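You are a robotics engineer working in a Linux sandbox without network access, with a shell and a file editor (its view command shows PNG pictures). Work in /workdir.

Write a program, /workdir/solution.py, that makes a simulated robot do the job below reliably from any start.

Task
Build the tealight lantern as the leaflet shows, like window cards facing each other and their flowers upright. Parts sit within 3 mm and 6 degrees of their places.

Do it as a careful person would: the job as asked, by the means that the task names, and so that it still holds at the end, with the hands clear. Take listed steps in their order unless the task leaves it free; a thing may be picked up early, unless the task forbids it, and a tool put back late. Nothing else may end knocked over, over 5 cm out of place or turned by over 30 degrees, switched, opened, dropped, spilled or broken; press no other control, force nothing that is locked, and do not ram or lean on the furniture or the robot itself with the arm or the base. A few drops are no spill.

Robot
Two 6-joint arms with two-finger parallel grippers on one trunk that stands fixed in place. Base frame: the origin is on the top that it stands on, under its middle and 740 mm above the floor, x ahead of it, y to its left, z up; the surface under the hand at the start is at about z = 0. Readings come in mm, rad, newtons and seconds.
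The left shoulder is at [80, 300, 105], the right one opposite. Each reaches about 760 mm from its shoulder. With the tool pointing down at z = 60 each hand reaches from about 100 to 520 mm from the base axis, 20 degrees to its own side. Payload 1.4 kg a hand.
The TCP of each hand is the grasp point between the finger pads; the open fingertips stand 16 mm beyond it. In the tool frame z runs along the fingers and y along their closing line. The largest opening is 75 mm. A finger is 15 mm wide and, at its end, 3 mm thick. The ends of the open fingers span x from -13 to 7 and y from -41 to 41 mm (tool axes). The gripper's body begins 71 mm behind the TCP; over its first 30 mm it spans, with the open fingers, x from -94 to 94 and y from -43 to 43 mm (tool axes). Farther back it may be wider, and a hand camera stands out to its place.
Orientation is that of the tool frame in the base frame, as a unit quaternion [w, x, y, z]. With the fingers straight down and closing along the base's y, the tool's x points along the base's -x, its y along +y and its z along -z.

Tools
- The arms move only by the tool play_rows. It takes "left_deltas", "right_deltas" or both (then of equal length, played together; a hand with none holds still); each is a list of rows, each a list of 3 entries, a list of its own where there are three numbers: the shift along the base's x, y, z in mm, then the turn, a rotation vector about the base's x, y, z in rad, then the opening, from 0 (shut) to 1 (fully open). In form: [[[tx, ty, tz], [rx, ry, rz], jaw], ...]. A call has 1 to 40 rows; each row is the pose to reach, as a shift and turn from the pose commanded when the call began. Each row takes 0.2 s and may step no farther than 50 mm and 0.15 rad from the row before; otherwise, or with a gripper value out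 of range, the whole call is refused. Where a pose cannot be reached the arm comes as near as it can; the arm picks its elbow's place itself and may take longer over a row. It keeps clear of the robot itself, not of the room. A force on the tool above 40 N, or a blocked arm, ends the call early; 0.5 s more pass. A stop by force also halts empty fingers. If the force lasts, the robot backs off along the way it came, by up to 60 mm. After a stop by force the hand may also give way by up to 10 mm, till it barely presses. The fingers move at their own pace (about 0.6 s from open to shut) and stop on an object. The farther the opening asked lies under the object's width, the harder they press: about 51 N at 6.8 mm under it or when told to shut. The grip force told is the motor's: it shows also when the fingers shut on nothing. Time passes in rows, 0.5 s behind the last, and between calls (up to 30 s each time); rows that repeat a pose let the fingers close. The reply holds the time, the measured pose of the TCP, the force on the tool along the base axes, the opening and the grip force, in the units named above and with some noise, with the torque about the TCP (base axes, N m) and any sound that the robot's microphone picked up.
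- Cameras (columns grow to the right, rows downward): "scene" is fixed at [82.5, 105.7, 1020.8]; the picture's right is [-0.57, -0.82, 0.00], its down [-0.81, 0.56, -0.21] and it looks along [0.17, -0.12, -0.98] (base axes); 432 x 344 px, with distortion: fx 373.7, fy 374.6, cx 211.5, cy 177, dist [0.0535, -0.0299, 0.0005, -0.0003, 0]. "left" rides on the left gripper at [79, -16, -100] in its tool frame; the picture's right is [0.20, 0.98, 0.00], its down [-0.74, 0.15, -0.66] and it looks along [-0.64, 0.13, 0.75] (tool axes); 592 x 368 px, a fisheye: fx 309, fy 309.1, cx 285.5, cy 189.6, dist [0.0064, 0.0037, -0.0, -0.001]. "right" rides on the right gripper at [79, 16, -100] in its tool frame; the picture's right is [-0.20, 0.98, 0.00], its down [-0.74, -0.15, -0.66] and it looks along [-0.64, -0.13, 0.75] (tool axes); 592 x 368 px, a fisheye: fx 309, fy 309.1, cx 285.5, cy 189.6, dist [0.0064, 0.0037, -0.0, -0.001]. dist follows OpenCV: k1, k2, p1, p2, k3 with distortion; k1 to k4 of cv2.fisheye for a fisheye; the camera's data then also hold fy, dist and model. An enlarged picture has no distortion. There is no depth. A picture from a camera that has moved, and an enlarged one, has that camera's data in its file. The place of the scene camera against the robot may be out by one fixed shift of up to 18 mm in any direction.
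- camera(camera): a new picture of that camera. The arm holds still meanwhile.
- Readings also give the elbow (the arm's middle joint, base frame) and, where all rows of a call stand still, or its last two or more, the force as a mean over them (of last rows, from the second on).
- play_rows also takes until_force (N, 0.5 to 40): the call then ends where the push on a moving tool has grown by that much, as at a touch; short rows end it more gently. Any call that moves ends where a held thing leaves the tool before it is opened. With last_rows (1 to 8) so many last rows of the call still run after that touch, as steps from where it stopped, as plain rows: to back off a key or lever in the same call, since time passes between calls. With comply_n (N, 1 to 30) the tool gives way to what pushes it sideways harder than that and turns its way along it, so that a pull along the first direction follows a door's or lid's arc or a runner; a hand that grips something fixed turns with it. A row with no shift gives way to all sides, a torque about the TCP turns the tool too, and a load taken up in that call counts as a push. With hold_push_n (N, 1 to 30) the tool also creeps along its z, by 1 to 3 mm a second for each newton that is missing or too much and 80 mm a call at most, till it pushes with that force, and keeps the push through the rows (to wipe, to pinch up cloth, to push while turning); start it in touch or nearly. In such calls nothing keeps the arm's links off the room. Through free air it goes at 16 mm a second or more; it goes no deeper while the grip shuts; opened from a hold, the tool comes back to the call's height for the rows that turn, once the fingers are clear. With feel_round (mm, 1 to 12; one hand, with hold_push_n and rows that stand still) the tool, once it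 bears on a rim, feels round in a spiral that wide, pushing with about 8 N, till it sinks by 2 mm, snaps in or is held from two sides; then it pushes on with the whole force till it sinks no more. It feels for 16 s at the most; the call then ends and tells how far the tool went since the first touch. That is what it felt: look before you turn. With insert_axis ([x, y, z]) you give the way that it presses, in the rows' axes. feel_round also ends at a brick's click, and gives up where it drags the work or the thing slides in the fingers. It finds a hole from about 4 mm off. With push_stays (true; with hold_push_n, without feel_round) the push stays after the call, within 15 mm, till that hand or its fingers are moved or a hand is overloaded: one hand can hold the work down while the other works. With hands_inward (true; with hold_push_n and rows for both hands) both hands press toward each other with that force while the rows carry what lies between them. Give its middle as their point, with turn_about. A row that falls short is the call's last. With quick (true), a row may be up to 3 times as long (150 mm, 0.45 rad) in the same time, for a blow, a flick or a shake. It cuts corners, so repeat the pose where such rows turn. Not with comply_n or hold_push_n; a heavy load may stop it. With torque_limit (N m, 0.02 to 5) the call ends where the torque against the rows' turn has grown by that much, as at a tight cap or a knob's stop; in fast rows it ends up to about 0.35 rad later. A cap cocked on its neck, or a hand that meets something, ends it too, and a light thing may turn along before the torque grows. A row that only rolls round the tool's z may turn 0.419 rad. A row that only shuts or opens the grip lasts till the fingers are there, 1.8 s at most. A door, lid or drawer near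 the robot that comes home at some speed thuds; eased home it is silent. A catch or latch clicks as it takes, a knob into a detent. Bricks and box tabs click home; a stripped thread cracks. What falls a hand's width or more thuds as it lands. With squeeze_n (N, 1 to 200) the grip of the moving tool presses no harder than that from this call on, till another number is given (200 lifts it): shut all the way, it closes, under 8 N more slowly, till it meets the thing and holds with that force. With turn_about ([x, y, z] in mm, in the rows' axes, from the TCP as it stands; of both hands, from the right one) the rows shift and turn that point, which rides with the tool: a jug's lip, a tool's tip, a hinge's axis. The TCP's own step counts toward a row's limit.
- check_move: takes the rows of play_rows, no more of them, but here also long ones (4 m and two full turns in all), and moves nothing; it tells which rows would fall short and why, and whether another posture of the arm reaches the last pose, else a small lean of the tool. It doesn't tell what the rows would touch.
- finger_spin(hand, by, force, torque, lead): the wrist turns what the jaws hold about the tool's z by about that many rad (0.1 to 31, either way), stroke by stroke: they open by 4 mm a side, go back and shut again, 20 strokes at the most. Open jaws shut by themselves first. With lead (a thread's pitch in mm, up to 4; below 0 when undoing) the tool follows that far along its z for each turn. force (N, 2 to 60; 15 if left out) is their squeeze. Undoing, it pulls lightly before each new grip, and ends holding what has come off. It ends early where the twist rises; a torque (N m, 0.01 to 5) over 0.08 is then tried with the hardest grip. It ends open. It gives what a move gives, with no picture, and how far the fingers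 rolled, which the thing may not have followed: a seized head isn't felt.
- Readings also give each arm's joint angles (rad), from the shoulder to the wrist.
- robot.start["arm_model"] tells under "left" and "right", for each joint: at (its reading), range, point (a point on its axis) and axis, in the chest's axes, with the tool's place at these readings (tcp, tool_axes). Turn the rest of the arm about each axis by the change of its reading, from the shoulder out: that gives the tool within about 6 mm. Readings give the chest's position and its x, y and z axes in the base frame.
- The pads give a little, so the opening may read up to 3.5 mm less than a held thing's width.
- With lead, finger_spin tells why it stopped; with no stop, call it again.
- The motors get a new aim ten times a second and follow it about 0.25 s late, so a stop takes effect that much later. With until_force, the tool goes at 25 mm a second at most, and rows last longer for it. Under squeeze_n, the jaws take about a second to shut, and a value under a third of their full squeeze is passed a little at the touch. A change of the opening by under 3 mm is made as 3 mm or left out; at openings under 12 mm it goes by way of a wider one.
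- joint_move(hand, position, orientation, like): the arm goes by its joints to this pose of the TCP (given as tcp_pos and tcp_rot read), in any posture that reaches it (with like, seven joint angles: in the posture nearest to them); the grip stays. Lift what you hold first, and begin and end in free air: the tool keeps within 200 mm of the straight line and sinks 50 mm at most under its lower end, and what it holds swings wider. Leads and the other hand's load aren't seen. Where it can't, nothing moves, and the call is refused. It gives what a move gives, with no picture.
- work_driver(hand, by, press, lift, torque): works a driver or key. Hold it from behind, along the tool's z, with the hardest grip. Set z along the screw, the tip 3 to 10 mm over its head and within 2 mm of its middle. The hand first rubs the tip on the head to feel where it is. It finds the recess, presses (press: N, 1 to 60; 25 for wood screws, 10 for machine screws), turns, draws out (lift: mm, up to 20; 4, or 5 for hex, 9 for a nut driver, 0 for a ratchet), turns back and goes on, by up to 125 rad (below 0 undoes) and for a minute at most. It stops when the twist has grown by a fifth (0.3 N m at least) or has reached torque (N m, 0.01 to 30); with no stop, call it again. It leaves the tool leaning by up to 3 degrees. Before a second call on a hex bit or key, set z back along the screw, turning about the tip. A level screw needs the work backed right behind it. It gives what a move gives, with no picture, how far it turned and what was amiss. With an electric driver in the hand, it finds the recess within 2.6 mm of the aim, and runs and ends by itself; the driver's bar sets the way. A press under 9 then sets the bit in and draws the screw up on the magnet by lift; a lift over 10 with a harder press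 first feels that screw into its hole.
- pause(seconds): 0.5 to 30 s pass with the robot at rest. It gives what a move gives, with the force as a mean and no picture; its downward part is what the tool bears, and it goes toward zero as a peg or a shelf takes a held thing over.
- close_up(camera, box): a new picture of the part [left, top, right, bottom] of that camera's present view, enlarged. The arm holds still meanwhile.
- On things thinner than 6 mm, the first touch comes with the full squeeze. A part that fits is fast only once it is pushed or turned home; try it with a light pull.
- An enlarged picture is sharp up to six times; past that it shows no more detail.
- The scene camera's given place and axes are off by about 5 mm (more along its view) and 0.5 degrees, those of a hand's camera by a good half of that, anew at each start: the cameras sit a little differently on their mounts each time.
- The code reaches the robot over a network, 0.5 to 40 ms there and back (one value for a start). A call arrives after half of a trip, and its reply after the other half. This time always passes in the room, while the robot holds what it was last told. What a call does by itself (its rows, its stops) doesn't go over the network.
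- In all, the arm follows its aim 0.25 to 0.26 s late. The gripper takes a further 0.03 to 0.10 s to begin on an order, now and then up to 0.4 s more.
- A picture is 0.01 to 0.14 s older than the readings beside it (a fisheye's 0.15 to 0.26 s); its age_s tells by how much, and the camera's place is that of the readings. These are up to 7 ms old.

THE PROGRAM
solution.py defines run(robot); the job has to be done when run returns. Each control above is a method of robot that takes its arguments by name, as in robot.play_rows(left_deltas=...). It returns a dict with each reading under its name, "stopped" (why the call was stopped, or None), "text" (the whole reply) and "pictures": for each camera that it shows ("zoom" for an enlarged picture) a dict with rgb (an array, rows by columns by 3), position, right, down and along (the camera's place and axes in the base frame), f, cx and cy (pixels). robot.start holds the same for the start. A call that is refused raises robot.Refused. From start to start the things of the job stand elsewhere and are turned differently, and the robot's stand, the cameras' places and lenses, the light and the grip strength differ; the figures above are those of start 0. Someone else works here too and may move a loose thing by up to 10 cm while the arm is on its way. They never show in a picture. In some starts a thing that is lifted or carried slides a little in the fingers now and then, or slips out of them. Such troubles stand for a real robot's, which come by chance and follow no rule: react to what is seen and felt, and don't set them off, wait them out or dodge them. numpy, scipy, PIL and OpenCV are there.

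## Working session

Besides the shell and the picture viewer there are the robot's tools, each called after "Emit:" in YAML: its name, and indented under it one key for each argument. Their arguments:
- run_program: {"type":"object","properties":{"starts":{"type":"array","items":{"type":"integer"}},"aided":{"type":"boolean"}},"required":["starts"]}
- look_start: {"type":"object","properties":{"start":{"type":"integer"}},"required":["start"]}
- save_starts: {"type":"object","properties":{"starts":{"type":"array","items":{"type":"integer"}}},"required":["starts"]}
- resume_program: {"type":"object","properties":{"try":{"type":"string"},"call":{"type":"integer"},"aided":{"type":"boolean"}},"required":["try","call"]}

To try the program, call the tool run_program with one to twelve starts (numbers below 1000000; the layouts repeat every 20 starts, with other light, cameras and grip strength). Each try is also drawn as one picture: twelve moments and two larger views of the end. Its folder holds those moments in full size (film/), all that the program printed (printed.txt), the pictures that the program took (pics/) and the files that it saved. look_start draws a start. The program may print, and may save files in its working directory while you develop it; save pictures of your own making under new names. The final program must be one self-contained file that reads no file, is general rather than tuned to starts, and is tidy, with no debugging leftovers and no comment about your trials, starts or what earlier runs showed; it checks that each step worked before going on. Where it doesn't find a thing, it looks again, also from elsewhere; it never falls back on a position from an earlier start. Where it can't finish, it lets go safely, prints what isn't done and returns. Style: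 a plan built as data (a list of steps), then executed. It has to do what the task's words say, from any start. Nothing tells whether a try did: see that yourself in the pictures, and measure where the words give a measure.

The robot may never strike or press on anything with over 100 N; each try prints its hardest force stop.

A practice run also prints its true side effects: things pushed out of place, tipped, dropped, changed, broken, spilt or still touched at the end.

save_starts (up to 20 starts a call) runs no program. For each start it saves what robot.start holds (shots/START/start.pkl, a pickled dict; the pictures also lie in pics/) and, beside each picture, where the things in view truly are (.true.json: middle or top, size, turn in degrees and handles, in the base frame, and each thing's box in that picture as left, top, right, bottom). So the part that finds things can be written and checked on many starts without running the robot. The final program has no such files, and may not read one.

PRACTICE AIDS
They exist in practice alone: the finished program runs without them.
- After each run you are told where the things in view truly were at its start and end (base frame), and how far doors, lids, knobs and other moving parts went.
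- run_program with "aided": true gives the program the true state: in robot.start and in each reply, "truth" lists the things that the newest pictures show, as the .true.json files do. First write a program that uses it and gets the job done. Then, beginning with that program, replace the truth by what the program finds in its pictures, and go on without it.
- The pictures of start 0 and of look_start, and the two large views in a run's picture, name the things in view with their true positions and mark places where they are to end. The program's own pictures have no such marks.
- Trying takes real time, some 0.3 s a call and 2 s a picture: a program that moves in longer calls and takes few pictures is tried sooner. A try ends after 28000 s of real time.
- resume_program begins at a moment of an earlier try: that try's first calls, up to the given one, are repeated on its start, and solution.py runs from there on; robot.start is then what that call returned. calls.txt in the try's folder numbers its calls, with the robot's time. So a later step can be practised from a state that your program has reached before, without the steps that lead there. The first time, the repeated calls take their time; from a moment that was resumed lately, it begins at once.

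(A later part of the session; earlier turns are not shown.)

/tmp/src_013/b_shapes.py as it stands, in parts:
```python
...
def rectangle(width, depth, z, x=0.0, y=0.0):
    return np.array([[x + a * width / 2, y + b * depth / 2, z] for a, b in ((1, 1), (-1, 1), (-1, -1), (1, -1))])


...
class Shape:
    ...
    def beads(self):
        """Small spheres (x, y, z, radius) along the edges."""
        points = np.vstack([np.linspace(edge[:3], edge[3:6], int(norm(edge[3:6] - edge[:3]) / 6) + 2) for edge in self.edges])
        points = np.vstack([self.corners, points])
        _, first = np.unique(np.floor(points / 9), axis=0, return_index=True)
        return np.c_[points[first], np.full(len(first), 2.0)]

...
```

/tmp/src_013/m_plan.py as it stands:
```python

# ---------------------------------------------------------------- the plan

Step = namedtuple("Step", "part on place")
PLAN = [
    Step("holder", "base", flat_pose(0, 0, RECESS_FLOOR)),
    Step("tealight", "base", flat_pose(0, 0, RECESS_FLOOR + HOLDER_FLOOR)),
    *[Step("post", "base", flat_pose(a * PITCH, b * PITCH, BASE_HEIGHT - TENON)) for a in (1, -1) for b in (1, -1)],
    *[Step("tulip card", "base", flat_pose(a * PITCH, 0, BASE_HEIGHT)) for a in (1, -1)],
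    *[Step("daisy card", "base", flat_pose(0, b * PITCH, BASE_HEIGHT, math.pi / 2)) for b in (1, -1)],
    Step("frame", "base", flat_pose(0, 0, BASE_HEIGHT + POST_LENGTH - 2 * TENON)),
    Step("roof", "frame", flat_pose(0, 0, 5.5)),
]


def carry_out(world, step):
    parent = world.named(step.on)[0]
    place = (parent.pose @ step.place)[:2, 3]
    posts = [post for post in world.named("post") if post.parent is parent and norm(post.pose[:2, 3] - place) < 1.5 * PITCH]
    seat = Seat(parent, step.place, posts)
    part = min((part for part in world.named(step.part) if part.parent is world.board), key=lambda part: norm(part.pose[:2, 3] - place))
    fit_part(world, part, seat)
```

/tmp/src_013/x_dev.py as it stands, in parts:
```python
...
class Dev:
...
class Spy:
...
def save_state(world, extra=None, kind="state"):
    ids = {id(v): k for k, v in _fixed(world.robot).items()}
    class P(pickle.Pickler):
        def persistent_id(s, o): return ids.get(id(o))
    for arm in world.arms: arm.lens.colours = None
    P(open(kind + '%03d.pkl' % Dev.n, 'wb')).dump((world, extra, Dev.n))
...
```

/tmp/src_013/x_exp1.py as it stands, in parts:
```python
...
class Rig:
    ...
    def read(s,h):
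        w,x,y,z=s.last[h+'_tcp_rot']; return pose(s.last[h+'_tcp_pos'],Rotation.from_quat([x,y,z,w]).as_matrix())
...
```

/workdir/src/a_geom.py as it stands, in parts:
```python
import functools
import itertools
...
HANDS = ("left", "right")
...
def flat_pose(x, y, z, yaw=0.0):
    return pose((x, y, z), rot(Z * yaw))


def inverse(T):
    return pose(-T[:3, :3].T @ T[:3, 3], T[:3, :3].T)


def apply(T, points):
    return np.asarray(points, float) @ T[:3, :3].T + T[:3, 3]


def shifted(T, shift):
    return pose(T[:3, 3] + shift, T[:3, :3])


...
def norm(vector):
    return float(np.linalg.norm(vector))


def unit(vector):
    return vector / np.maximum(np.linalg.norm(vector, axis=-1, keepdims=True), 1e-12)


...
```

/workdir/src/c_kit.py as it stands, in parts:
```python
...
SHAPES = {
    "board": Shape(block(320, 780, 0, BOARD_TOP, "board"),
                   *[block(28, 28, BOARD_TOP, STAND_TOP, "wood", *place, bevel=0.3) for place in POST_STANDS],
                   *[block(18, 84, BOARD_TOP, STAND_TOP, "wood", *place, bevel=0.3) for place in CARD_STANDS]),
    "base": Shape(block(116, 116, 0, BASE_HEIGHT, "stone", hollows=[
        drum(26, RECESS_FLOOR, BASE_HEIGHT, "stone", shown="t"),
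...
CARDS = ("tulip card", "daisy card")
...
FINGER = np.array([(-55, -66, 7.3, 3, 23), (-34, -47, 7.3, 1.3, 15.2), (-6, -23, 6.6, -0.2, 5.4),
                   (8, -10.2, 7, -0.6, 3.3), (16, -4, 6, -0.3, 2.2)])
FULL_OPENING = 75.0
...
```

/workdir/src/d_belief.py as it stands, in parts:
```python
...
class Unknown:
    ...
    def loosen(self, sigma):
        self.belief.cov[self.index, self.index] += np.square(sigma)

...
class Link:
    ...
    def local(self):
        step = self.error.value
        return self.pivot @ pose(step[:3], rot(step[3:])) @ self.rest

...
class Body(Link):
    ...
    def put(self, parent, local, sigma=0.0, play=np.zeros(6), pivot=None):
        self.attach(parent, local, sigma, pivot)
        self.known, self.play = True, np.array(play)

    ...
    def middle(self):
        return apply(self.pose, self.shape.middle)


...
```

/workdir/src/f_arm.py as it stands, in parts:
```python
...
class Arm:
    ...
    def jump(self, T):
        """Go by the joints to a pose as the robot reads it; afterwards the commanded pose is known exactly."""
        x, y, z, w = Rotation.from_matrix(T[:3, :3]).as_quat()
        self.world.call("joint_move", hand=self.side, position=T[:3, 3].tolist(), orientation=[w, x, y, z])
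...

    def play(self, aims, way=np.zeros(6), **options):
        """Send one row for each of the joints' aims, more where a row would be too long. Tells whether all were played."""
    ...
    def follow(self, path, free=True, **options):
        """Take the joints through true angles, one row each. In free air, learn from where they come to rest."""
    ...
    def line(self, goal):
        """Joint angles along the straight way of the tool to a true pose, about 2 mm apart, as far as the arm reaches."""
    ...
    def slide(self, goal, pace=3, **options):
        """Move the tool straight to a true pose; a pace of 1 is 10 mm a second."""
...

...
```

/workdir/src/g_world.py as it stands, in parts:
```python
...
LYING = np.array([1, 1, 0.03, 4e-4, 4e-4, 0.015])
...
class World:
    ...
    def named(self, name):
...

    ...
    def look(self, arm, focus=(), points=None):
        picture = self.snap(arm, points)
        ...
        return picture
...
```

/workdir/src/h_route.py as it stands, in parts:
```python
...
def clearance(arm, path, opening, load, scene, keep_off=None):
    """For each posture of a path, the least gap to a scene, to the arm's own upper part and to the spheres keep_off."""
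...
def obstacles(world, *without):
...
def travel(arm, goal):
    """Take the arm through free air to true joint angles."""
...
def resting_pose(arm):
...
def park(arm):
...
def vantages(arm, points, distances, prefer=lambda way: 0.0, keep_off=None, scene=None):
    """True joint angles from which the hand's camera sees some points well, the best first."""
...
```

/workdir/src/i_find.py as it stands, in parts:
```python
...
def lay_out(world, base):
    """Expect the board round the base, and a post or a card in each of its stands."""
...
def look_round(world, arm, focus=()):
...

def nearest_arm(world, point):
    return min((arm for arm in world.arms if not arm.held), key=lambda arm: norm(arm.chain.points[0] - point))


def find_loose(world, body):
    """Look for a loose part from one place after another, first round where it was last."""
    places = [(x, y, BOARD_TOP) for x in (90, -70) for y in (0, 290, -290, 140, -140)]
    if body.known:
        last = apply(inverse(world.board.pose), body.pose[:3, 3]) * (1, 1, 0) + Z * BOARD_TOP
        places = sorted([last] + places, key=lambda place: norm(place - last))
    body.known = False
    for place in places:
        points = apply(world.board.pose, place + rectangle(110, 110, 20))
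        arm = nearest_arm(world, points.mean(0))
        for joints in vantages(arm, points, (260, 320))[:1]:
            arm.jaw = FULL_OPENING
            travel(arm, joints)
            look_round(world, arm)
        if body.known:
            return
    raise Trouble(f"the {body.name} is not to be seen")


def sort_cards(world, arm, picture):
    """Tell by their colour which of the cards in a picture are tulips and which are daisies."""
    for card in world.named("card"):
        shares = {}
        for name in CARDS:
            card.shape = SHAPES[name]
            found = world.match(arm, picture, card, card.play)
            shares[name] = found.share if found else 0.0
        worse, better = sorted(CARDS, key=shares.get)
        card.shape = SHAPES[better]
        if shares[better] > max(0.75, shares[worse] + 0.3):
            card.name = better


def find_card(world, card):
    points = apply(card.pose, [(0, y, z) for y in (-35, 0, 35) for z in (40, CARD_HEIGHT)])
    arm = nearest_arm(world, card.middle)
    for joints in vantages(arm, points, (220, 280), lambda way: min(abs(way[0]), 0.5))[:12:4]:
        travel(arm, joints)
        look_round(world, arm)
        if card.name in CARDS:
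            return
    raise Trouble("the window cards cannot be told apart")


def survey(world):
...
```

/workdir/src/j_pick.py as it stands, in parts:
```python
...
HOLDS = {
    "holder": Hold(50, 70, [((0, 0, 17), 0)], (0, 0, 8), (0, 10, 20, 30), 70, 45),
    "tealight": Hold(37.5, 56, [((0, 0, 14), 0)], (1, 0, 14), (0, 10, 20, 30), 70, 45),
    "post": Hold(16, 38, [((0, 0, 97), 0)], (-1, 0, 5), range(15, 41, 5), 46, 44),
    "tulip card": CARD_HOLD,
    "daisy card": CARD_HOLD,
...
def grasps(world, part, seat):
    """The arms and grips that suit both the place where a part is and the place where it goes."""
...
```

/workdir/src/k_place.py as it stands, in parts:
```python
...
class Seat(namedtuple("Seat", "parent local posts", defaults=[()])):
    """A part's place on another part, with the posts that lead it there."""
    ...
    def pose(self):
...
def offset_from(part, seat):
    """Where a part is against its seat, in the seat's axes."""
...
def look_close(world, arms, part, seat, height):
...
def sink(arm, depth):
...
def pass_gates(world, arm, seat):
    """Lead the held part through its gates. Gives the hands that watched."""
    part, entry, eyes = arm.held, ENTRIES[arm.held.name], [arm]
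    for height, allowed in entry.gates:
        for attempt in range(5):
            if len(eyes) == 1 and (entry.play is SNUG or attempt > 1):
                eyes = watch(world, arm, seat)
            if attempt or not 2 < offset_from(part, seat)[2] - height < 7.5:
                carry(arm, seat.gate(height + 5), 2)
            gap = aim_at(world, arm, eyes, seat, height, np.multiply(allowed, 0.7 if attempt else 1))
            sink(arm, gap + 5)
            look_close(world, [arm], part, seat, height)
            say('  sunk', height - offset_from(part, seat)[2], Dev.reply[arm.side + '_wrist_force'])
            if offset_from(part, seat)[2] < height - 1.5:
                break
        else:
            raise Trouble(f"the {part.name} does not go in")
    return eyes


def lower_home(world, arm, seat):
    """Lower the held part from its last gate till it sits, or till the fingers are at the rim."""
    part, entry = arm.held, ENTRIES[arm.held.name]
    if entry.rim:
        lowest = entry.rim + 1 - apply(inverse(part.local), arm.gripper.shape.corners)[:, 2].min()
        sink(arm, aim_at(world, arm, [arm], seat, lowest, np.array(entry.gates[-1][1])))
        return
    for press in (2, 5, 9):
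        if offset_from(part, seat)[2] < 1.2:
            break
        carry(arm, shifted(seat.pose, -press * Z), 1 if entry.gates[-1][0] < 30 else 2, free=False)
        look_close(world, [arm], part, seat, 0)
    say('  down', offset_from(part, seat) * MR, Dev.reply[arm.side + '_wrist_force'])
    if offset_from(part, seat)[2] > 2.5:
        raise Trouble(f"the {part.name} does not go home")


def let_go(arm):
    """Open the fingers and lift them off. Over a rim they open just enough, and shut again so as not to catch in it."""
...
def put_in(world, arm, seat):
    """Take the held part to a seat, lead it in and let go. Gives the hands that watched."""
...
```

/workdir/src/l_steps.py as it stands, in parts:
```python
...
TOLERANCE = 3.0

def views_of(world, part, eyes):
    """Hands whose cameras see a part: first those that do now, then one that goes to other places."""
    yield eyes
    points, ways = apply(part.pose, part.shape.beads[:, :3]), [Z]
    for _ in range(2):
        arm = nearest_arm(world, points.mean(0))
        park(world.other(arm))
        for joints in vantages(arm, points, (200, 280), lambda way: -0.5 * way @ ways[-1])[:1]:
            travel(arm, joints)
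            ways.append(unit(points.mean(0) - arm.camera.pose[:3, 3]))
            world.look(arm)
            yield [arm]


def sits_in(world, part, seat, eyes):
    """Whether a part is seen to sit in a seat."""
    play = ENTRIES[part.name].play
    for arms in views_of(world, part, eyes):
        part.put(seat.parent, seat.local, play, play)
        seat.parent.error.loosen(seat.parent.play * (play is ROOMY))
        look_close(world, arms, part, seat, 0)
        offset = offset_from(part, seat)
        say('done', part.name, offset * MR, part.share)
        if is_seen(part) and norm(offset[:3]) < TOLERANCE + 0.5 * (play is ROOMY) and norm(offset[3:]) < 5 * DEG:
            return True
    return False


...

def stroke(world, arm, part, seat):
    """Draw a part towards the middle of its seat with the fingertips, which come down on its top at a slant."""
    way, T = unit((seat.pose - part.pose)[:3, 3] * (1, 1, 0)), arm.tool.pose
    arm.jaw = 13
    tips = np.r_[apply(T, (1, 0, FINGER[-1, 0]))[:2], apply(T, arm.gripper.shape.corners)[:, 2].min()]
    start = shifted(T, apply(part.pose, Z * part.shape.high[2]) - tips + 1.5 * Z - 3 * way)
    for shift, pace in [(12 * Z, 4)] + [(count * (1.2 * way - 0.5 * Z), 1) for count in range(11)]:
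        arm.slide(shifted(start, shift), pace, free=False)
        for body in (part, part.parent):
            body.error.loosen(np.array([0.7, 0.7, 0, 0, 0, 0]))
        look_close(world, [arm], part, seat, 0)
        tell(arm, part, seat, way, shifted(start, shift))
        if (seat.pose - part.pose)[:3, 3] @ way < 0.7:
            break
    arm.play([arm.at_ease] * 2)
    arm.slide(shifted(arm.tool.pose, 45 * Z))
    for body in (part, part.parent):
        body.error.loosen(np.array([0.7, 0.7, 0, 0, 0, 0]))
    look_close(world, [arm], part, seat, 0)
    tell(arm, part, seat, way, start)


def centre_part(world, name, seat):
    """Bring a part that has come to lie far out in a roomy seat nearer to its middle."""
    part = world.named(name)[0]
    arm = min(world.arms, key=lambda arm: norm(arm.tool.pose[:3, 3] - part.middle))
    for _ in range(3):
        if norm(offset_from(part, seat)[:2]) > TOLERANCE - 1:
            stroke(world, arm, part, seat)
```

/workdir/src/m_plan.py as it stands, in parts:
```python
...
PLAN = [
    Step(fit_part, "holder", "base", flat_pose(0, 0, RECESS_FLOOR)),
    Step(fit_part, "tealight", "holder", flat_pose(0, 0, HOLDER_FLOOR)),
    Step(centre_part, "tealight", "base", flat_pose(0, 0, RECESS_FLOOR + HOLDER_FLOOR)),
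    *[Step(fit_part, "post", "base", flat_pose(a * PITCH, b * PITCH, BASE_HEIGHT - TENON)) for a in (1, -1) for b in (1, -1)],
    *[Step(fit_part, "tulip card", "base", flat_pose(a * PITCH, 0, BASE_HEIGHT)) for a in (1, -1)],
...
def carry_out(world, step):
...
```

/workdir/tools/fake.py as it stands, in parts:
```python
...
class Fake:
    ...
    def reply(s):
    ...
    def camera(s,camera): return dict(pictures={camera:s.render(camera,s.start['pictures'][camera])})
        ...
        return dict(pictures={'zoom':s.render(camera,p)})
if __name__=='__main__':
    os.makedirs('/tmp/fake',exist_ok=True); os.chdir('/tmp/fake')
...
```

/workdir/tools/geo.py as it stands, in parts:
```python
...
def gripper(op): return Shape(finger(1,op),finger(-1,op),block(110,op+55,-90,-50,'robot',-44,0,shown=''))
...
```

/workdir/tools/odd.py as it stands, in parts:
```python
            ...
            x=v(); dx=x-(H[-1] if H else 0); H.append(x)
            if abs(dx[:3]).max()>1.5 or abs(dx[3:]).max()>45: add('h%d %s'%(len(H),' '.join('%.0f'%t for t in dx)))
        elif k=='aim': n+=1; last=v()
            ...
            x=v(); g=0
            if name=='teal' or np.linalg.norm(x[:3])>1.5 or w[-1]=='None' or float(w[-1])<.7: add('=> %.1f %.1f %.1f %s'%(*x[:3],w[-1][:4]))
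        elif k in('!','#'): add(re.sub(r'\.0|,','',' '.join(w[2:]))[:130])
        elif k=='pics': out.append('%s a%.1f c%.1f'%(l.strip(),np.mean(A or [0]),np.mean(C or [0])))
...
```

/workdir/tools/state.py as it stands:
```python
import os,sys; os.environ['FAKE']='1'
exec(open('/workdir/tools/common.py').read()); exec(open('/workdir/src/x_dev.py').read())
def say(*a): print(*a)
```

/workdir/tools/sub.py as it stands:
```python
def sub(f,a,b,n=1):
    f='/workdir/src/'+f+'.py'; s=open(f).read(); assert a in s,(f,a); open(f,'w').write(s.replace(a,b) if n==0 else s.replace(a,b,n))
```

```bash
cd /workdir && tail -12 runs/015_start117/dev.txt | cut -c1-160; for s in 112 116 119; do echo == $s; grep -E 'done|target|stroke|Trouble|Error' runs/015_start$s/dev.txt | cut -d' ' -f3- | sed 's/  */ /g; s/stroke //' | cut -c1-130; done
```

```text
6 11s   look r bas:84 boa:88 hol:87 tea:83 pos:84 pos:95 car:98 car:98
6 11s Traceback (most recent call last):
  File "solution.py", line 1735, in run
    survey(world)
    ~~~~~~^^^^^^^
  File "solution.py", line 1219, in survey
    find_card(world, world.named("card")[0])
    ~~~~~~~~~^^^^^^^^^^^^^^^^^^^^^^^^^^^^^^^
  File "solution.py", line 1210, in find_card
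    raise Trouble("the window cards cannot be told apart")
<run_path>.Trouble: the window cards cannot be told apart

== 112
done holder [-0.62 0.65 -0.08 2.68 1.35 0. ] 0.9516477661097187
done tealight [-1.65 0.4 0.05 0.84 3.51 -0. ] 0.6537961157037687
target 0 [-1.69 0.99 -0. ]
 lag [-2.2 -0.8 -2.6] tea [-1.9 -1.1] hol [-0.5 0.2] true [-1.4 -0.4] [-0.9 0.5] [0.1, 0.5, 1.4] 0.82
 lag [-1.4 -1.6 -0.6] tea [-2. -1.1] hol [-0.6 0.3] true [-1.4 -0.4] [-0.9 0.5] [0.8, 0.4, 3.5] 0.85
 lag [-0.1 -1.5 -1.1] tea [-2. -1.1] hol [-0.5 0.3] true [-1.4 -0.4] [-0.9 0.5] [1.7, 3.9, 1.5] 0.85
 lag [ 1.1 -1.4 -1.7] tea [-2.1 -1.1] hol [-0.6 0.3] true [-1.4 -0.4] [-0.9 0.5] [0.7, -0.5, 2.5] 0.85
 lag [ 2.2 -1.3 -2. ] tea [-1.9 -1.3] hol [-0.5 0.2] true [-1.4 -0.4] [-0.9 0.5] [0.4, 1.7, 3.8] 0.86
 lag [ 3.1 -1.3 -2.5] tea [-1.6 -1.3] hol [-0.4 0.2] true [-0.5 -0.9] [0. 0.] [-1.0, 2.2, 5.4] 0.86
 lag [ 2.4 -2. -3.3] tea [ 0.1 -0.6] hol [-0.4 0.3] true [ 0.9 -0.5] [0. 0.] [0.5, 3.7, 3.0] 0.89
 lag [ 2.8 -1.6 -3.7] tea [ 1. -0.8] hol [-0.3 0.3] true [ 1.7 -1. ] [0. 0.] [1.4, 4.1, 2.6] 0.90
 lag [ 3.6 -1.5 -4.1] tea [ 1.2 -0.9] hol [-0.2 0.2] true [ 1.7 -1. ] [0. 0.] [-1.0, 0.5, 5.2] 0.90
 lag [ 4.5 -1.8 -4.7] tea [ 1.7 -0.7] hol [-0.1 0.3] true [ 2.2 -0.1] [0. 0.] [-0.9, 1.9, 6.6] 0.90
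 lag [ 5.3 -2. -5. ] tea [ 2. -0.5] hol [0.1 0.4] true [ 2.2 -0.1] [0. 0.] [-2.2, 1.2, 6.6] 0.90
 lag [ 6.2 -2.4 -5.7] tea [ 2.3 -0.2] hol [0.2 0.5] true [2.7 0.7] [0.5 0.9] [-1.0, 2.5, 8.3] 0.91
 lag [ -6.9 -3.7 -43.8] tea [2.4 0.1] hol [0.4 0.6] true [2.7 0.7] [0.5 0.9] [-0.8, 0.3, -2.2] 0.89
target 1 [ 1.34 -2.02 -0. ]
 lag [-0.3 -1.3 0.2] tea [-2.3 0. ] hol [-0.4 -0.6] true [-2.8 -0.6] [-0.6 -0.8] [0.5, 3.7, 0.4] 0.92
 lag [-0.4 -0.9 -1.2] tea [-2.2 -0. ] hol [-0.4 -0.6] true [-2.8 -0.6] [-0.6 -0.8] [-0.8, 0.5, 3.1] 0.92
 lag [ 0.8 -0.8 -1.7] tea [-2.2 -0.2] hol [-0.4 -0.7] true [-2.8 -0.6] [-0.6 -0.8] [-1.4, -1.7, 0.3] 0.92
 lag [ 1.6 0. -2.2] tea [-1.7 -1. ] hol [-0.5 -0.7] true [-2.5 -1.9] [-0.6 -0.8] [-1.6, -3.6, 0.7] 0.93
 lag [ 1.8 0.3 -2.7] tea [-0.7 -1.4] hol [-0.4 -0.7] true [-1.1 -1.7] [-0.6 -0.8] [-2.0, -3.3, 0.5] 0.89
 lag [ 2.4 0.7 -3.3] tea [-0.2 -1.7] hol [-0.4 -0.7] true [-1.1 -1.7] [-0.6 -0.8] [-1.9, -3.7, 0.0] 0.90
 lag [ -1.1 -1.3 -46.8] tea [-0.3 -1.8] hol [-0.3 -0.7] true [-1.1 -1.7] [-0.6 -0.8] [-0.5, -0.2, -1.0] 0.81
target 2 [ 1.66 0.77 -0. ]
 lag [-0.6 1.1 0.2] tea [-1.4 -0.9] hol [-0.8 -0.2] true [-2. -0.2] [-1. -0.1] [-0.7, 0.6, 0.7] 0.89
 lag [-0.5 -0.6 -1.1] tea [-1.6 -1.2] hol [-0.9 -0.2] true [-2.9 -1.3] [-1. -0.1] [-0.2, 0.7, 3.8] 0.91
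 lag [ 0.8 -0.6 -1.5] tea [-1.8 -1.3] hol [-0.9 -0.2] true [-2.9 -1.3] [-1. -0.1] [-0.5, -1.2, 3.7] 0.90
 lag [ 2. -0.5 -2.2] tea [-1.7 -1.4] hol [-0.9 -0.3] true [-2.9 -1.3] [-1. -0.1] [-0.3, -0.7, 4.0] 0.91
 lag [ 3.2 -0.5 -2.5] tea [-1.9 -1.4] hol [-1. -0.3] true [-2.9 -1.3] [-1. -0.1] [1.1, 0.7, 5.5] 0.90
 lag [ 3.1 0.2 -3.2] tea [-0.5 -2.3] hol [-0.9 -0.3] true [-1.8 -2.2] [-1. -0.1] [2.2, 3.4, 2.1] 0.88
 lag [ 4. 0.3 -3.6] tea [-0.3 -2.3] hol [-0.9 -0.3] true [-0.8 -2.1] [-1. -0.1] [0.7, -0.1, 4.7] 0.88
 lag [ 4.9 0.5 -4.1] tea [-0. -2.5] hol [-0.8 -0.4] true [-0.8 -2.1] [-1. -0.1] [1.7, 0.1, 4.3] 0.87
 lag [ 5.8 0.7 -4.6] tea [ 0.2 -2.7] hol [-0.8 -0.4] true [-0.8 -2.1] [-1. -0.1] [2.3, 1.2, 5.5] 0.87
 lag [ 6.8 1.1 -5. ] tea [ 0.3 -3. ] hol [-0.7 -0.6] true [-0.7 -3.1] [-0.9 -1.1] [1.6, 0.0, 7.1] 0.86
 lag [ 6.5 1.3 -5.9] tea [ 1.8 -3.3] hol [-0.6 -0.7] true [ 1.3 -2.9] [-0.9 -1.1] [1.5, 2.4, 2.2] 0.88
 lag [ 7.4 1.3 -6. ] tea [ 1.9 -3.2] hol [-0.5 -0.7] true [ 1.3 -2.9] [-0.9 -1.1] [1.9, 1.3, 8.8] 0.86
 lag [ -4.2 2.3 -47.2] tea [ 1.6 -3.3] hol [-0.5 -0.9] true [ 1.3 -2.9] [-0.9 -1.1] [-0.6, -0.7, -1.4] 0.64
== 116
done holder [-0.79 0.46 0.01 3.93 2.06 -0. ] 0.9455951269184665
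done tealight [ 0.75 1. 0.11 -13.04 15.2 0. ] 0.7506414578571357
target 0 [ 0.17 1.24 -0. ]
 lag [-0.9 -0.3 -0.1] tea [-1.2 -0.7] hol [ 0.2 -0.6] true [-0.7 -0.7] [0. 0.] [0.3, -0.1, 2.1] 0.85
 lag [ 0.1 0. -0.1] tea [-1.3 -0.7] hol [ 0.3 -0.6] true [-0.7 -0.7] [0. 0.] [0.1, 0.4, 1.8] 0.85
 lag [ 0.8 -0.2 -0.5] tea [-0.9 -0.6] hol [ 0.3 -0.6] true [-0.7 -0.7] [0. 0.] [2.7, 2.7, 0.8] 0.84
 lag [ 0.6 0.3 -1.1] tea [ 0.5 -1. ] hol [ 0.2 -0.6] true [ 0.7 -0.7] [0. 0.] [2.4, 3.6, 1.0] 0.86
 lag [-0.3 -0. -1.6] tea [ 1.7 -0.9] hol [ 0.3 -0.6] true [ 2.1 -0.8] [0. 0.] [2.8, 3.8, 0.9] 0.95
 lag [ 0.8 0. -2. ] tea [ 1.7 -0.9] hol [ 0.3 -0.6] true [ 2.1 -0.8] [0. 0.] [1.1, 1.0, 4.2] 0.95
 lag [ 1.6 -0. -2.6] tea [ 2. -0.7] hol [ 0.2 -0.6] true [ 2.1 -0.8] [0. 0.] [2.6, 4.4, 2.2] 0.95
 lag [ 2.6 -0.2 -2.8] tea [ 2.1 -0.6] hol [ 0.3 -0.5] true [ 2.8 -0.2] [0. 0.] [-0.6, 1.2, 5.0] 0.96
 lag [ 3.6 -0.3 -3.6] tea [ 2.2 -0.6] hol [ 0.3 -0.5] true [ 2.8 -0.2] [0. 0.] [3.0, 2.7, 2.4] 0.96
 lag [ 3.4 -0.4 -4.1] tea [ 2.4 -0.6] hol [ 0.5 -0.5] true [ 2.8 -0.2] [ 0.7 -0.7] [3.3, 2.9, 1.6] 0.97
 lag [ -6.7 -0.7 -44.9] tea [ 2.6 -0.6] hol [ 0.4 -0.5] true [ 2.8 -0.2] [ 0.7 -0.7] [-1.7, -3.6, -1.7] 0.93
target 1 [-2.16 -1.51 -0. ]
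 lag [ 0.2 1.9 -1.3] tea [-2.4 0. ] hol [-0.6 0.4] true [-2.8 -0.5] [-0.8 0.6] [2.2, 2.7, 0.7] 0.97
 lag [-0.5 1.5 -0.3] tea [-2.4 0. ] hol [-0.7 0.4] true [-2.8 -0.5] [-0.8 0.6] [0.9, 1.0, 4.4] 0.97
 lag [ 0.2 0.8 -1.1] tea [-1.9 0.5] hol [-0.6 0.4] true [-2.2 0.3] [-0.8 0.6] [3.0, 3.2, 1.7] 0.96
 lag [-1.2 -0.6 -1.6] tea [-1.8 0.8] hol [-0.6 0.4] true [-2.2 0.3] [-0.8 0.6] [-1.0, -3.1, 0.3] 0.94
 lag [-0.3 -0.9 -2. ] tea [-1.6 1.1] hol [-0.5 0.5] true [-2.2 0.3] [-0.8 0.6] [-2.2, -3.1, 0.8] 0.94
 lag [ 0.7 -0.6 -2.5] tea [-1.4 0.8] hol [-0.6 0.4] true [-2.2 0.3] [-0.8 0.6] [-1.2, 0.6, 3.8] 0.93
 lag [-1.6 -0.5 -3. ] tea [2.1 0.8] hol [-0.5 0.4] true [1.4 0.2] [-0.8 0.6] [-2.2, -3.3, 0.5] 0.88
 lag [ -8.4 -0.5 -44.7] tea [2.4 0.8] hol [-0.4 0.4] true [1.4 0.2] [-0.8 0.6] [-2.6, -4.1, -1.8] 0.76
target 2 [ 1.5 2.07 -0. ]
 lag [-1.2 -0.4 2.6] tea [-2.7 -0. ] hol [ 0.3 -0.6] true [-1.4 0.2] [ 0.6 -0.8] [-0.1, -0.9, 1.8] 0.85
 lag [-0.4 -0.2 -0.5] tea [-2.7 -0. ] hol [ 0.3 -0.6] true [-1.4 0.2] [ 0.6 -0.8] [0.8, 0.3, 4.2] 0.82
 lag [-0.6 -0.3 -1.1] tea [-1.9 0. ] hol [ 0.3 -0.6] true [-1.4 0.2] [ 0.6 -0.8] [3.0, 3.7, 0.5] 0.84
 lag [ 0.7 -0.3 -1.4] tea [-1.8 -0. ] hol [ 0.3 -0.6] true [-1.4 0.2] [ 0.6 -0.8] [1.6, 1.1, 4.8] 0.83
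 lag [ 1.8 -0.2 -2.1] tea [-2. -0.1] hol [ 0.2 -0.6] true [-1.4 0.2] [ 0.6 -0.8] [3.4, 3.1, 1.5] 0.85
 lag [ 1.8 -0.2 -2.6] tea [-1.2 -0.1] hol [ 0.3 -0.6] true [0. 0.] [ 0.6 -0.8] [2.6, 3.3, 0.8] 0.83
 lag [ 2.4 -0.2 -3.2] tea [-0.8 -0.1] hol [ 0.3 -0.6] true [0. 0.] [ 0.6 -0.8] [2.3, 3.6, 2.1] 0.89
 lag [ 2. -0.4 -3.6] tea [0.6 0. ] hol [ 0.4 -0.6] true [ 1.4 -0.2] [ 0.6 -0.8] [2.3, 3.3, 2.2] 0.95
 lag [ -4.8 -0.6 -46.2] tea [0.9 0. ] hol [ 0.3 -0.6] true [ 1.4 -0.2] [ 0.6 -0.8] [-3.7, -3.7, -1.6] 0.87
== 119
done holder [-1.19 0.51 -0.05 0.88 0.18 0. ] 0.9600559651690992
done tealight [-1.36 -1.22 -0.07 4.84 -8.72 0. ] 0.985273950023506
target 0 [-2.26 -1.42 -0. ]
 lag [ 0.7 0.1 -1. ] tea [-2.3 0. ] hol [-0.9 0.4] true [-3.1 0.7] [-0.9 0.5] [2.7, 1.1, 0.4] 0.98
 lag [-1.8 0.3 -1.5] tea [-2.3 0. ] hol [-1. 0.3] true [-3.1 0.7] [-0.9 0.5] [0.0, -0.1, 2.3] 0.97
 lag [-0.4 -0.1 -1.4] tea [-2.3 0.5] hol [-1. 0.4] true [-3.1 0.7] [-0.9 0.5] [-1.6, -2.0, 0.2] 0.96
 lag [ 0.8 -0.1 -1.9] tea [-2.4 0.5] hol [-1. 0.4] true [-3.1 0.7] [-0.9 0.5] [-2.3, -1.6, 0.0] 0.98
 lag [-1.6 -1.2 -2.4] tea [1.3 1.7] hol [-1. 0.4] true [0.2 2.2] [-0.9 0.5] [-2.8, -2.5, 0.5] 0.95
 lag [ -4.8 -0.9 -46.1] tea [1.3 1.7] hol [-0.9 0.4] true [0.2 2.2] [-0.9 0.5] [0.1, 0.7, -2.0] 0.87
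target 1 [ 0.17 2.16 -0. ]
 lag [-0.7 0.1 -0.7] tea [-2.3 0.1] hol [ 0.2 -0.9] true [-1.9 -1.2] [ 0.1 -1. ] [0.5, 0.2, 1.5] 0.91
 lag [ 1.1 -1.2 -2.1] tea [-2.3 0.2] hol [ 0.3 -1. ] true [-1.9 -1.2] [ 0.1 -1. ] [0.6, -0.2, 0.6] 0.95
 lag [ 2.1 -0.8 -1.5] tea [-2.2 0.1] hol [ 0.3 -1. ] true [-1.9 -1.2] [ 0.1 -1. ] [0.7, 0.2, 1.6] 0.94
 lag [ 0.9 0.2 -2.1] tea [-0.4 -0.7] hol [ 0.3 -1.1] true [ 0.2 -2. ] [ 0.1 -1. ] [1.6, 3.1, 0.5] 0.98
 lag [ -1. -0.5 -46.5] tea [ 0.2 -1.2] hol [ 0.3 -0.9] true [ 0.2 -2. ] [ 0.1 -1. ] [0.3, 0.9, -2.4] 0.91
target 2 [-1.19 -0.11 -0. ]
 lag [0.3 1.5 0.6] tea [-0.8 -0.3] hol [-0.8 -0.7] true [-1.7 -1. ] [-0.9 -0.5] [-0.3, -0.4, 0.5] 0.99
 lag [-0.5 -0.2 -1.2] tea [-0.7 -0.2] hol [-0.8 -0.8] true [-1.7 -1. ] [-0.9 -0.5] [0.7, -0.3, 2.3] 0.98
 lag [ 0.1 -1. -1.5] tea [-0.3 0.6] hol [-0.8 -0.8] true [-0.9 -0.5] [-0.9 -0.5] [-0.5, -0.2, 1.9] 0.96
 lag [ 1. -1.6 -2. ] tea [0. 1.2] hol [-0.8 -0.7] true [-0.5 0.9] [-0.9 -0.5] [0.3, 0.7, 2.2] 0.96
 lag [ 1.9 -1.8 -2.4] tea [0.3 1.5] hol [-0.8 -0.7] true [-0.5 0.9] [-0.9 -0.5] [-0.4, 0.9, 3.5] 0.94
 lag [ 0.6 -2.3 -3. ] tea [2.5 2.1] hol [-0.6 -0.6] true [1.7 1. ] [-0.9 -0.5] [-1.8, 0.1, 2.7] 0.91
 lag [ -4.2 -2.1 -46.4] tea [2.1 1.8] hol [-0.5 -0.5] true [1.7 1. ] [0. 0.] [-0.6, 0.5, -2.1] 0.86
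```

```bash
cd /workdir && cat runs/015_start117/dev.txt | head -3; ls runs/015_start117/pics runs/015_start117; python tools/mont.py /tmp/m.png 2 1 runs/015_start117/o004.jpg runs/015_start117/o006.jpg
```

```text
4 6s   look l bas:87 boa:92 pos:95 pos:86 pos:64 car:57 car:34
6 11s   look r bas:84 boa:88 hol:87 tea:83 pos:84 pos:95 car:98 car:98
6 11s Traceback (most recent call last):
runs/015_start117:
calls.txt
dev.txt
film
film.png
o004.jpg
o006.jpg
pics
printed.txt
solution.py

runs/015_start117/pics:
000_left.json
000_left.png
000_right.json
000_right.png
000_scene.json
000_scene.png
005_left.json
005_left.png
007_right.json
007_right.png
```

View /tmp/m.png

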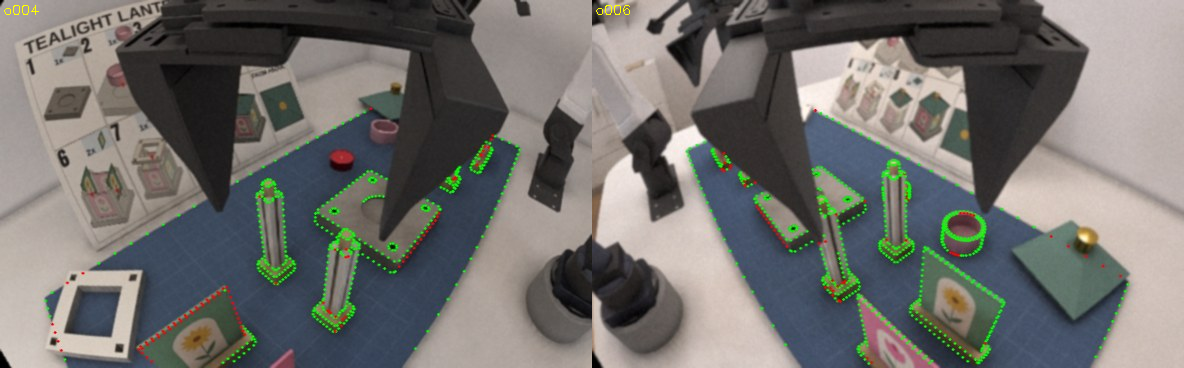

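```bash
cd /workdir && python - <<'E'
exec(open('tools/sub.py').read())
sub('i_find','''def nearest_arm(world, point):
    return min((arm for arm in world.arms if not arm.held), key=lambda arm: norm(arm.chain.points[0] - point))
''','''def go_to_see(world, points, distances, prefer=lambda way: 0.0):
    """Bring a free hand to where its camera sees some points. Gives the arm, or None if neither can."""
    for arm in sorted(world.arms, key=lambda arm: norm(arm.chain.points[0] - points.mean(0))):
        if arm.held:
            continue
        if not world.carrier:
            park(world.other(arm))
        for joints in (vantages(arm, points, distances, prefer) or vantages(arm, points, (170, 380), prefer))[:1]:
            arm.jaw = FULL_OPENING
            travel(arm, joints)
            return arm
    return None


def view_after_view(world, points, count, prefer=lambda way: 0.0):
    """Bring a camera to see some points, each time from another side. Yields the arm."""
    ways = []
    for _ in range(count):
        arm = go_to_see(world, points, (220, 280), lambda way: prefer(way) - max((way @ old for old in ways), default=0))
        if arm:
            ways.append(unit(points.mean(0) - arm.camera.pose[:3, 3]))
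            yield arm
''')
sub('i_find','''        points = apply(world.board.pose, place + rectangle(110, 110, 20))
        arm = nearest_arm(world, points.mean(0))
        for joints in vantages(arm, points, (260, 320))[:1]:
            arm.jaw = FULL_OPENING
            travel(arm, joints)
            look_round(world, arm)
''','''        arm = go_to_see(world, apply(world.board.pose, place + rectangle(110, 110, 20)), (260, 320))
        if arm:
            look_round(world, arm)
''')
sub('i_find','''    arm = nearest_arm(world, card.middle)
    for joints in vantages(arm, points, (220, 280), lambda way: min(abs(way[0]), 0.5))[:12:4]:
        travel(arm, joints)
        look_round(world, arm)
''','''    for arm in view_after_view(world, points, 3, lambda way: min(abs(way[0]), 0.5)):
        look_round(world, arm)
''')
sub('i_find','''which are daisies."""''','''which are daisies; there are two of each."""''')
sub('i_find','''            card.name = better
''','''            card.name = better
    for name, other in (CARDS, CARDS[::-1]):
        for card in world.named("card") if len(world.named(other)) == 2 else ():
            card.name, card.shape = name, SHAPES[name]
''')
s=open('src/l_steps.py').read()
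a,b=s.index('def views_of'),s.index('def sits_in')
s=s[:a]+'''def views_of(world, part, seat, eyes):
    """Hands whose cameras see a seat: first those that do now, then one that goes to other places."""
    yield eyes
    for arm in view_after_view(world, apply(seat.pose, part.shape.beads[:, :3]), 2):
        world.look(arm)
        yield [arm]


'''+s[b:]
s=s.replace('views_of(world, part, eyes):\n        part.put','views_of(world, part, seat, eyes):\n        part.put')
a,b=s.index('def stroke'),s.index('def centre_part')
s=s[:a]+'''def stroke(world, arm, part, seat):
    """Draw a part towards the middle of its seat with the fingertips, which come down on its top at a slant."""
    def miss_after(goal, pace):
        arm.slide(goal, pace, free=False)
        for body in (part, part.parent):
            body.error.loosen(np.array([0.7, 0.7, 0, 0, 0, 0]))
        look_close(world, [arm], part, seat, 0)
        return (seat.pose - part.pose)[:3, 3] * (1, 1, 0)

    way, T = unit((seat.pose - part.pose)[:3, 3] * (1, 1, 0)), arm.tool.pose
    tips = np.r_[apply(T, (1, 0, FINGER[-1, 0]))[:2], apply(T, arm.gripper.shape.corners)[:, 2].min()]
    goal = shifted(T, apply(part.pose, Z * part.shape.high[2]) - tips + 2.5 * Z - 3 * way)
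    arm.jaw = 13
    miss_after(shifted(goal, 12 * Z), 4)
    for count in range(12):
        miss = miss_after(goal, 1)
        say('    stroke', (goal - arm.tool.pose)[:3, 3], miss)
        if norm(miss) < 1.4 or miss @ way < 0.3:
            break
        goal = shifted(goal, unit(miss) - 0.5 * Z * (count < 7))
    arm.play([arm.at_ease] * 2)
    miss_after(shifted(arm.tool.pose, HOLDS[part.name].rise_to * Z), 3)


def centre_part(world, name, seat):
    """Bring a part that has come to lie far out in a roomy seat nearer to its middle."""
    part = world.named(name)[0]
    arm = min(world.arms, key=lambda arm: norm(arm.tool.pose[:3, 3] - part.middle))
    for _ in range(6):
        say('centre', offset_from(part, seat)[:2], part.parent.local[:2, 3])
        if norm(offset_from(part, seat)[:2]) < TOLERANCE - 1:
            return
        stroke(world, arm, part, seat)
    if norm(offset_from(part, seat)[:2]) > TOLERANCE:
        print(f"The {name} lies more than {TOLERANCE:.0f} mm off the middle.")

'''
open('src/l_steps.py','w').write(s)
sub('k_place','lowest = entry.rim + 1 -','lowest = entry.rim + 2.5 -')
E
cat > tools/plan.py <<'E'
# planning only: no pictures, random reading errors. usage: plan.py first last [shake]
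import os; os.environ['FAKE']='1'
exec(open('/workdir/tools/fake.py').read().split("if __name__")[0])
exec(open('/workdir/src/x_dev.py').read())
LOG=[]
def say(*a): LOG.append(' '.join(map(str,a)))
def _look(self,arm,focus=(),points=None):
    for b in focus:
        if isinstance(b,Body): b.share=1.0
World.look=_look
def search_picture(*a): pass
class Bare(Fake):
    def play_rows(s,**k):
        r=Fake.play_rows(s,**k)
        for h in HANDS:
            if s.op[h]==0: s.op[h]=s.width
        return s.reply()
_watch=watch
def watch(w,a,s):
    e=_watch(w,a,s)
    if len(e)<2: say('! unwatched',a.held.name)
    return e
def setup(n,shake):
    rng=np.random.default_rng(n); r=Bare(n%20); T=dict(r.things); r.things=[]; w=World(Spy(r))
    D=flat_pose(*rng.normal(0,1,2)*(8,15)*shake,0,rng.normal()*.02*shake)
    lay_out(w,D@T['base'])
    for b in w.movable[1:]: b.put(w.board,inverse(T['board'])@T[b.name],0,LYING)
    for c in w.named('card'): c.name=CARDS[int(c.local[0,3]>-50)]
    for a in w.arms:
        w.belief.mean[a.tool.offset.index]=rng.normal(0,.025,6); w.belief.mean[a.tool.stand.error.index]=rng.normal(0,1,6)*(4,4,4,.004,.006,.003)+(0,0,0,0,-.018,0); a.jump(resting_pose(a))
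    return r,w
if __name__=='__main__':
  for n in range(int(sys.argv[1]),int(sys.argv[2])):
    LOG.clear(); t0=time.time(); step=None
    try: r,w=setup(n,float((sys.argv+[0])[3]))
    except KeyError as e: print(n,'no truth',e); continue
    try:
        for c in w.bodies:
            if c.name in CARDS and not go_to_see(w,apply(c.pose,[(0,y,z) for y in(-35,0,35) for z in(40,94)]),(220,280)): say('! no view',c.name)
        for step in PLAN: r.width=HOLDS[step.part].width; carry_out(w,step)
        for a in w.arms: park(a)
    except Exception as e: say('! FAIL',step and step.part,repr(e),traceback.format_exc() if not isinstance(e,Trouble) else '')
    G=[l.split() for l in LOG if l.startswith('grasp')]
    print(n,w.base.pose[:2,3].round(),' '.join('%s%s%s'%(g[1][0],g[-5][0].upper(),g[-1]) for g in G),[l.strip() for l in LOG if l.strip()[0]=='!'],'%.0fs'%(time.time()-t0),flush=True)
E
export OMP_NUM_THREADS=1 OPENBLAS_NUM_THREADS=1; timeout 560 python tools/plan.py 15 20
```

```text
15 [274. -44.] hR0 tR0 pL15 pR15 pL15 pR15 tL35 tR25 dL45 dR30 fL15 rR20 [] 77s
16 [272.  46.] hL0 tR0 pL15 pR15 pL15 pR15 tR35 tR50 ['! setback the tulip card does not go in', '! setback the tulip card does not go in', '! setback the tulip card does not go in', '! setback the tulip card does not go in', '! setback the tulip card does not go in', "! FAIL tulip card Trouble('the tulip card does not go in')"] 67s
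17 [261.  34.] hR0 tR0 pL15 pR15 pL15 pR15 tR35 tR45 dL30 dR40 fL10 rR25 [] 73s
18 [260. -33.] hL0 tR0 pL15 pR15 pL15 pR15 tL30 tL45 dL40 dR30 fL15 rR20 [] 94s
19 [310. -66.] hL20 tR20 pL20 pR15 pL15 pR15 tL40 tR30 dL40 dR30 fL20 rR20 [] 67s
```

```bash
cd /workdir && python - <<'E'
exec(open('tools/sub.py').read())
sub('k_place','sink(arm, gap + 5)','sink(arm, gap + 5 + attempt)')
E
cat > /tmp/t.py <<'E'
exec(open('/workdir/tools/plan.py').read().rsplit("if __name__",1)[0])
for n in range(20,80):
    try: r,w=setup(n,n>=40)
    except KeyError: continue
    for p,s in zip(w.named('post'),PLAN[3:7]): p.put(w.base,s.place)
    out=[]
    for s in PLAN[7:9]:
        for c in w.named('tulip card'):
            G=list(grasps(w,c,Seat(w.base,s.place)))
            out.append('%d/%d'%tuple(sum(g.arm is a for g in G) for a in w.arms))
    ok=lambda i:out[i]!='0/0'
    if not(all(map(ok,range(4)))): print(n,w.base.pose[:2,3].round(),out,'' if ok(0) and ok(3) or ok(1) and ok(2) else 'BAD')
E
export OMP_NUM_THREADS=1 OPENBLAS_NUM_THREADS=1; time timeout 560 python /tmp/t.py
```

```text
real	5m41.871s
user	5m5.983s
sys	0m0.448s
```

```bash
cd /workdir && python - <<'E'
exec(open('tools/sub.py').read())
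sub('a_geom','import functools','import contextlib\nimport functools')
open('src/m_plan.py','a').write('''

def put_back(arm):
    if arm.held:
        put_in(arm.world, arm, arm.held.home)


def set_down(arm):
    """Lower what a hand holds till it meets whatever is under it, and let go."""
    if arm.held:
        path = [arm.tool.joints] + arm.line(shifted(arm.tool.pose, -Z * arm.held.pose[2, 3]))[1::2]
        gaps = clearance(arm, path, arm.opening, arm.load, obstacles(arm.world))
        with contextlib.suppress(Trouble):
            arm.follow(path[1:np.argmin(np.maximum(gaps, -1)) + 1], free=False)
        let_go(arm)


def withdraw(world):
    """Put down what is still in the fingers and take both hands clear."""
    for move, arm in itertools.product((put_back, set_down, rise_clear, park), world.arms):
        with contextlib.suppress(Trouble):
            move(arm)


def run(robot):
    world, steps = World(robot), list(PLAN)
    try:
        survey(world)
        while steps:
            carry_out(world, steps[0])
            steps.pop(0)
        print("The lantern is built.")
    except (Trouble, np.linalg.LinAlgError) as trouble:
        print(f"Stopped: {trouble}. Not in place: {', '.join(step.part for step in steps if step.action is fit_part)}.")
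    withdraw(world)
''')
E
cat > src/x_exp6.py <<'E'
_run,_carry_out=run,carry_out
def carry_out(world,step):
    try: _carry_out(world,step)
    except Exception:
        say(traceback.format_exc()); save_state(world,None,'fail'); raise
    save_state(world,[s is step for s in PLAN].index(True)+1)
    if step.action is centre_part and 'truth' in Dev.last:
        t={x['name'][-4:]:np.array(x['centre']) for x in Dev.last['truth']}; say('#',t['lder']-t['base'],t['ight']-t['base'])
def run(robot):
    _run(Spy(robot)); say('pics',Dev.pics)
E
python - <<'E'
s=open('/workdir/tools/odd.py').read()
s=s.replace("""            if name=='teal' or np.linalg.norm(x[:3])>1.5 or w[-1]=='None' or float(w[-1])<.7:""","""            if np.linalg.norm(x[:3])>2.5 or np.linalg.norm(x[3:])>60 or w[-1]=='None' or float(w[-1])<.65:""")
s=s.replace("""        elif k in('!','#')""","""        elif k=='centre': out.append('C%.1f'%np.linalg.norm(v()))
        elif k in('!','#')""").replace("abs(dx[:3]).max()>1.5 or abs(dx[3:]).max()>45","abs(dx[:3]).max()>3.5 or abs(dx[3:]).max()>70").replace("re.sub(r'\\.0|,','',","re.sub(r'\\.0|,|\\.(?=[ \\]])','',")
open('/workdir/tools/odd.py','w').write(s)
E
tools/build.sh src/x_dev.py src/x_exp6.py; export OMP_NUM_THREADS=1 OPENBLAS_NUM_THREADS=1; timeout 300 python tools/plan.py 16 17; df -h /workdir | tail -1; du -sh runs
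```

```text
1790 solution.py
16 [272.  46.] hL0 tR0 pL15 pR15 pL15 pR15 tR35 tR50 dL30 dR40 fL10 rR25 [] 105s
/dev/vda        252G  6.1G   76G   8% /
4.7G	runs
```

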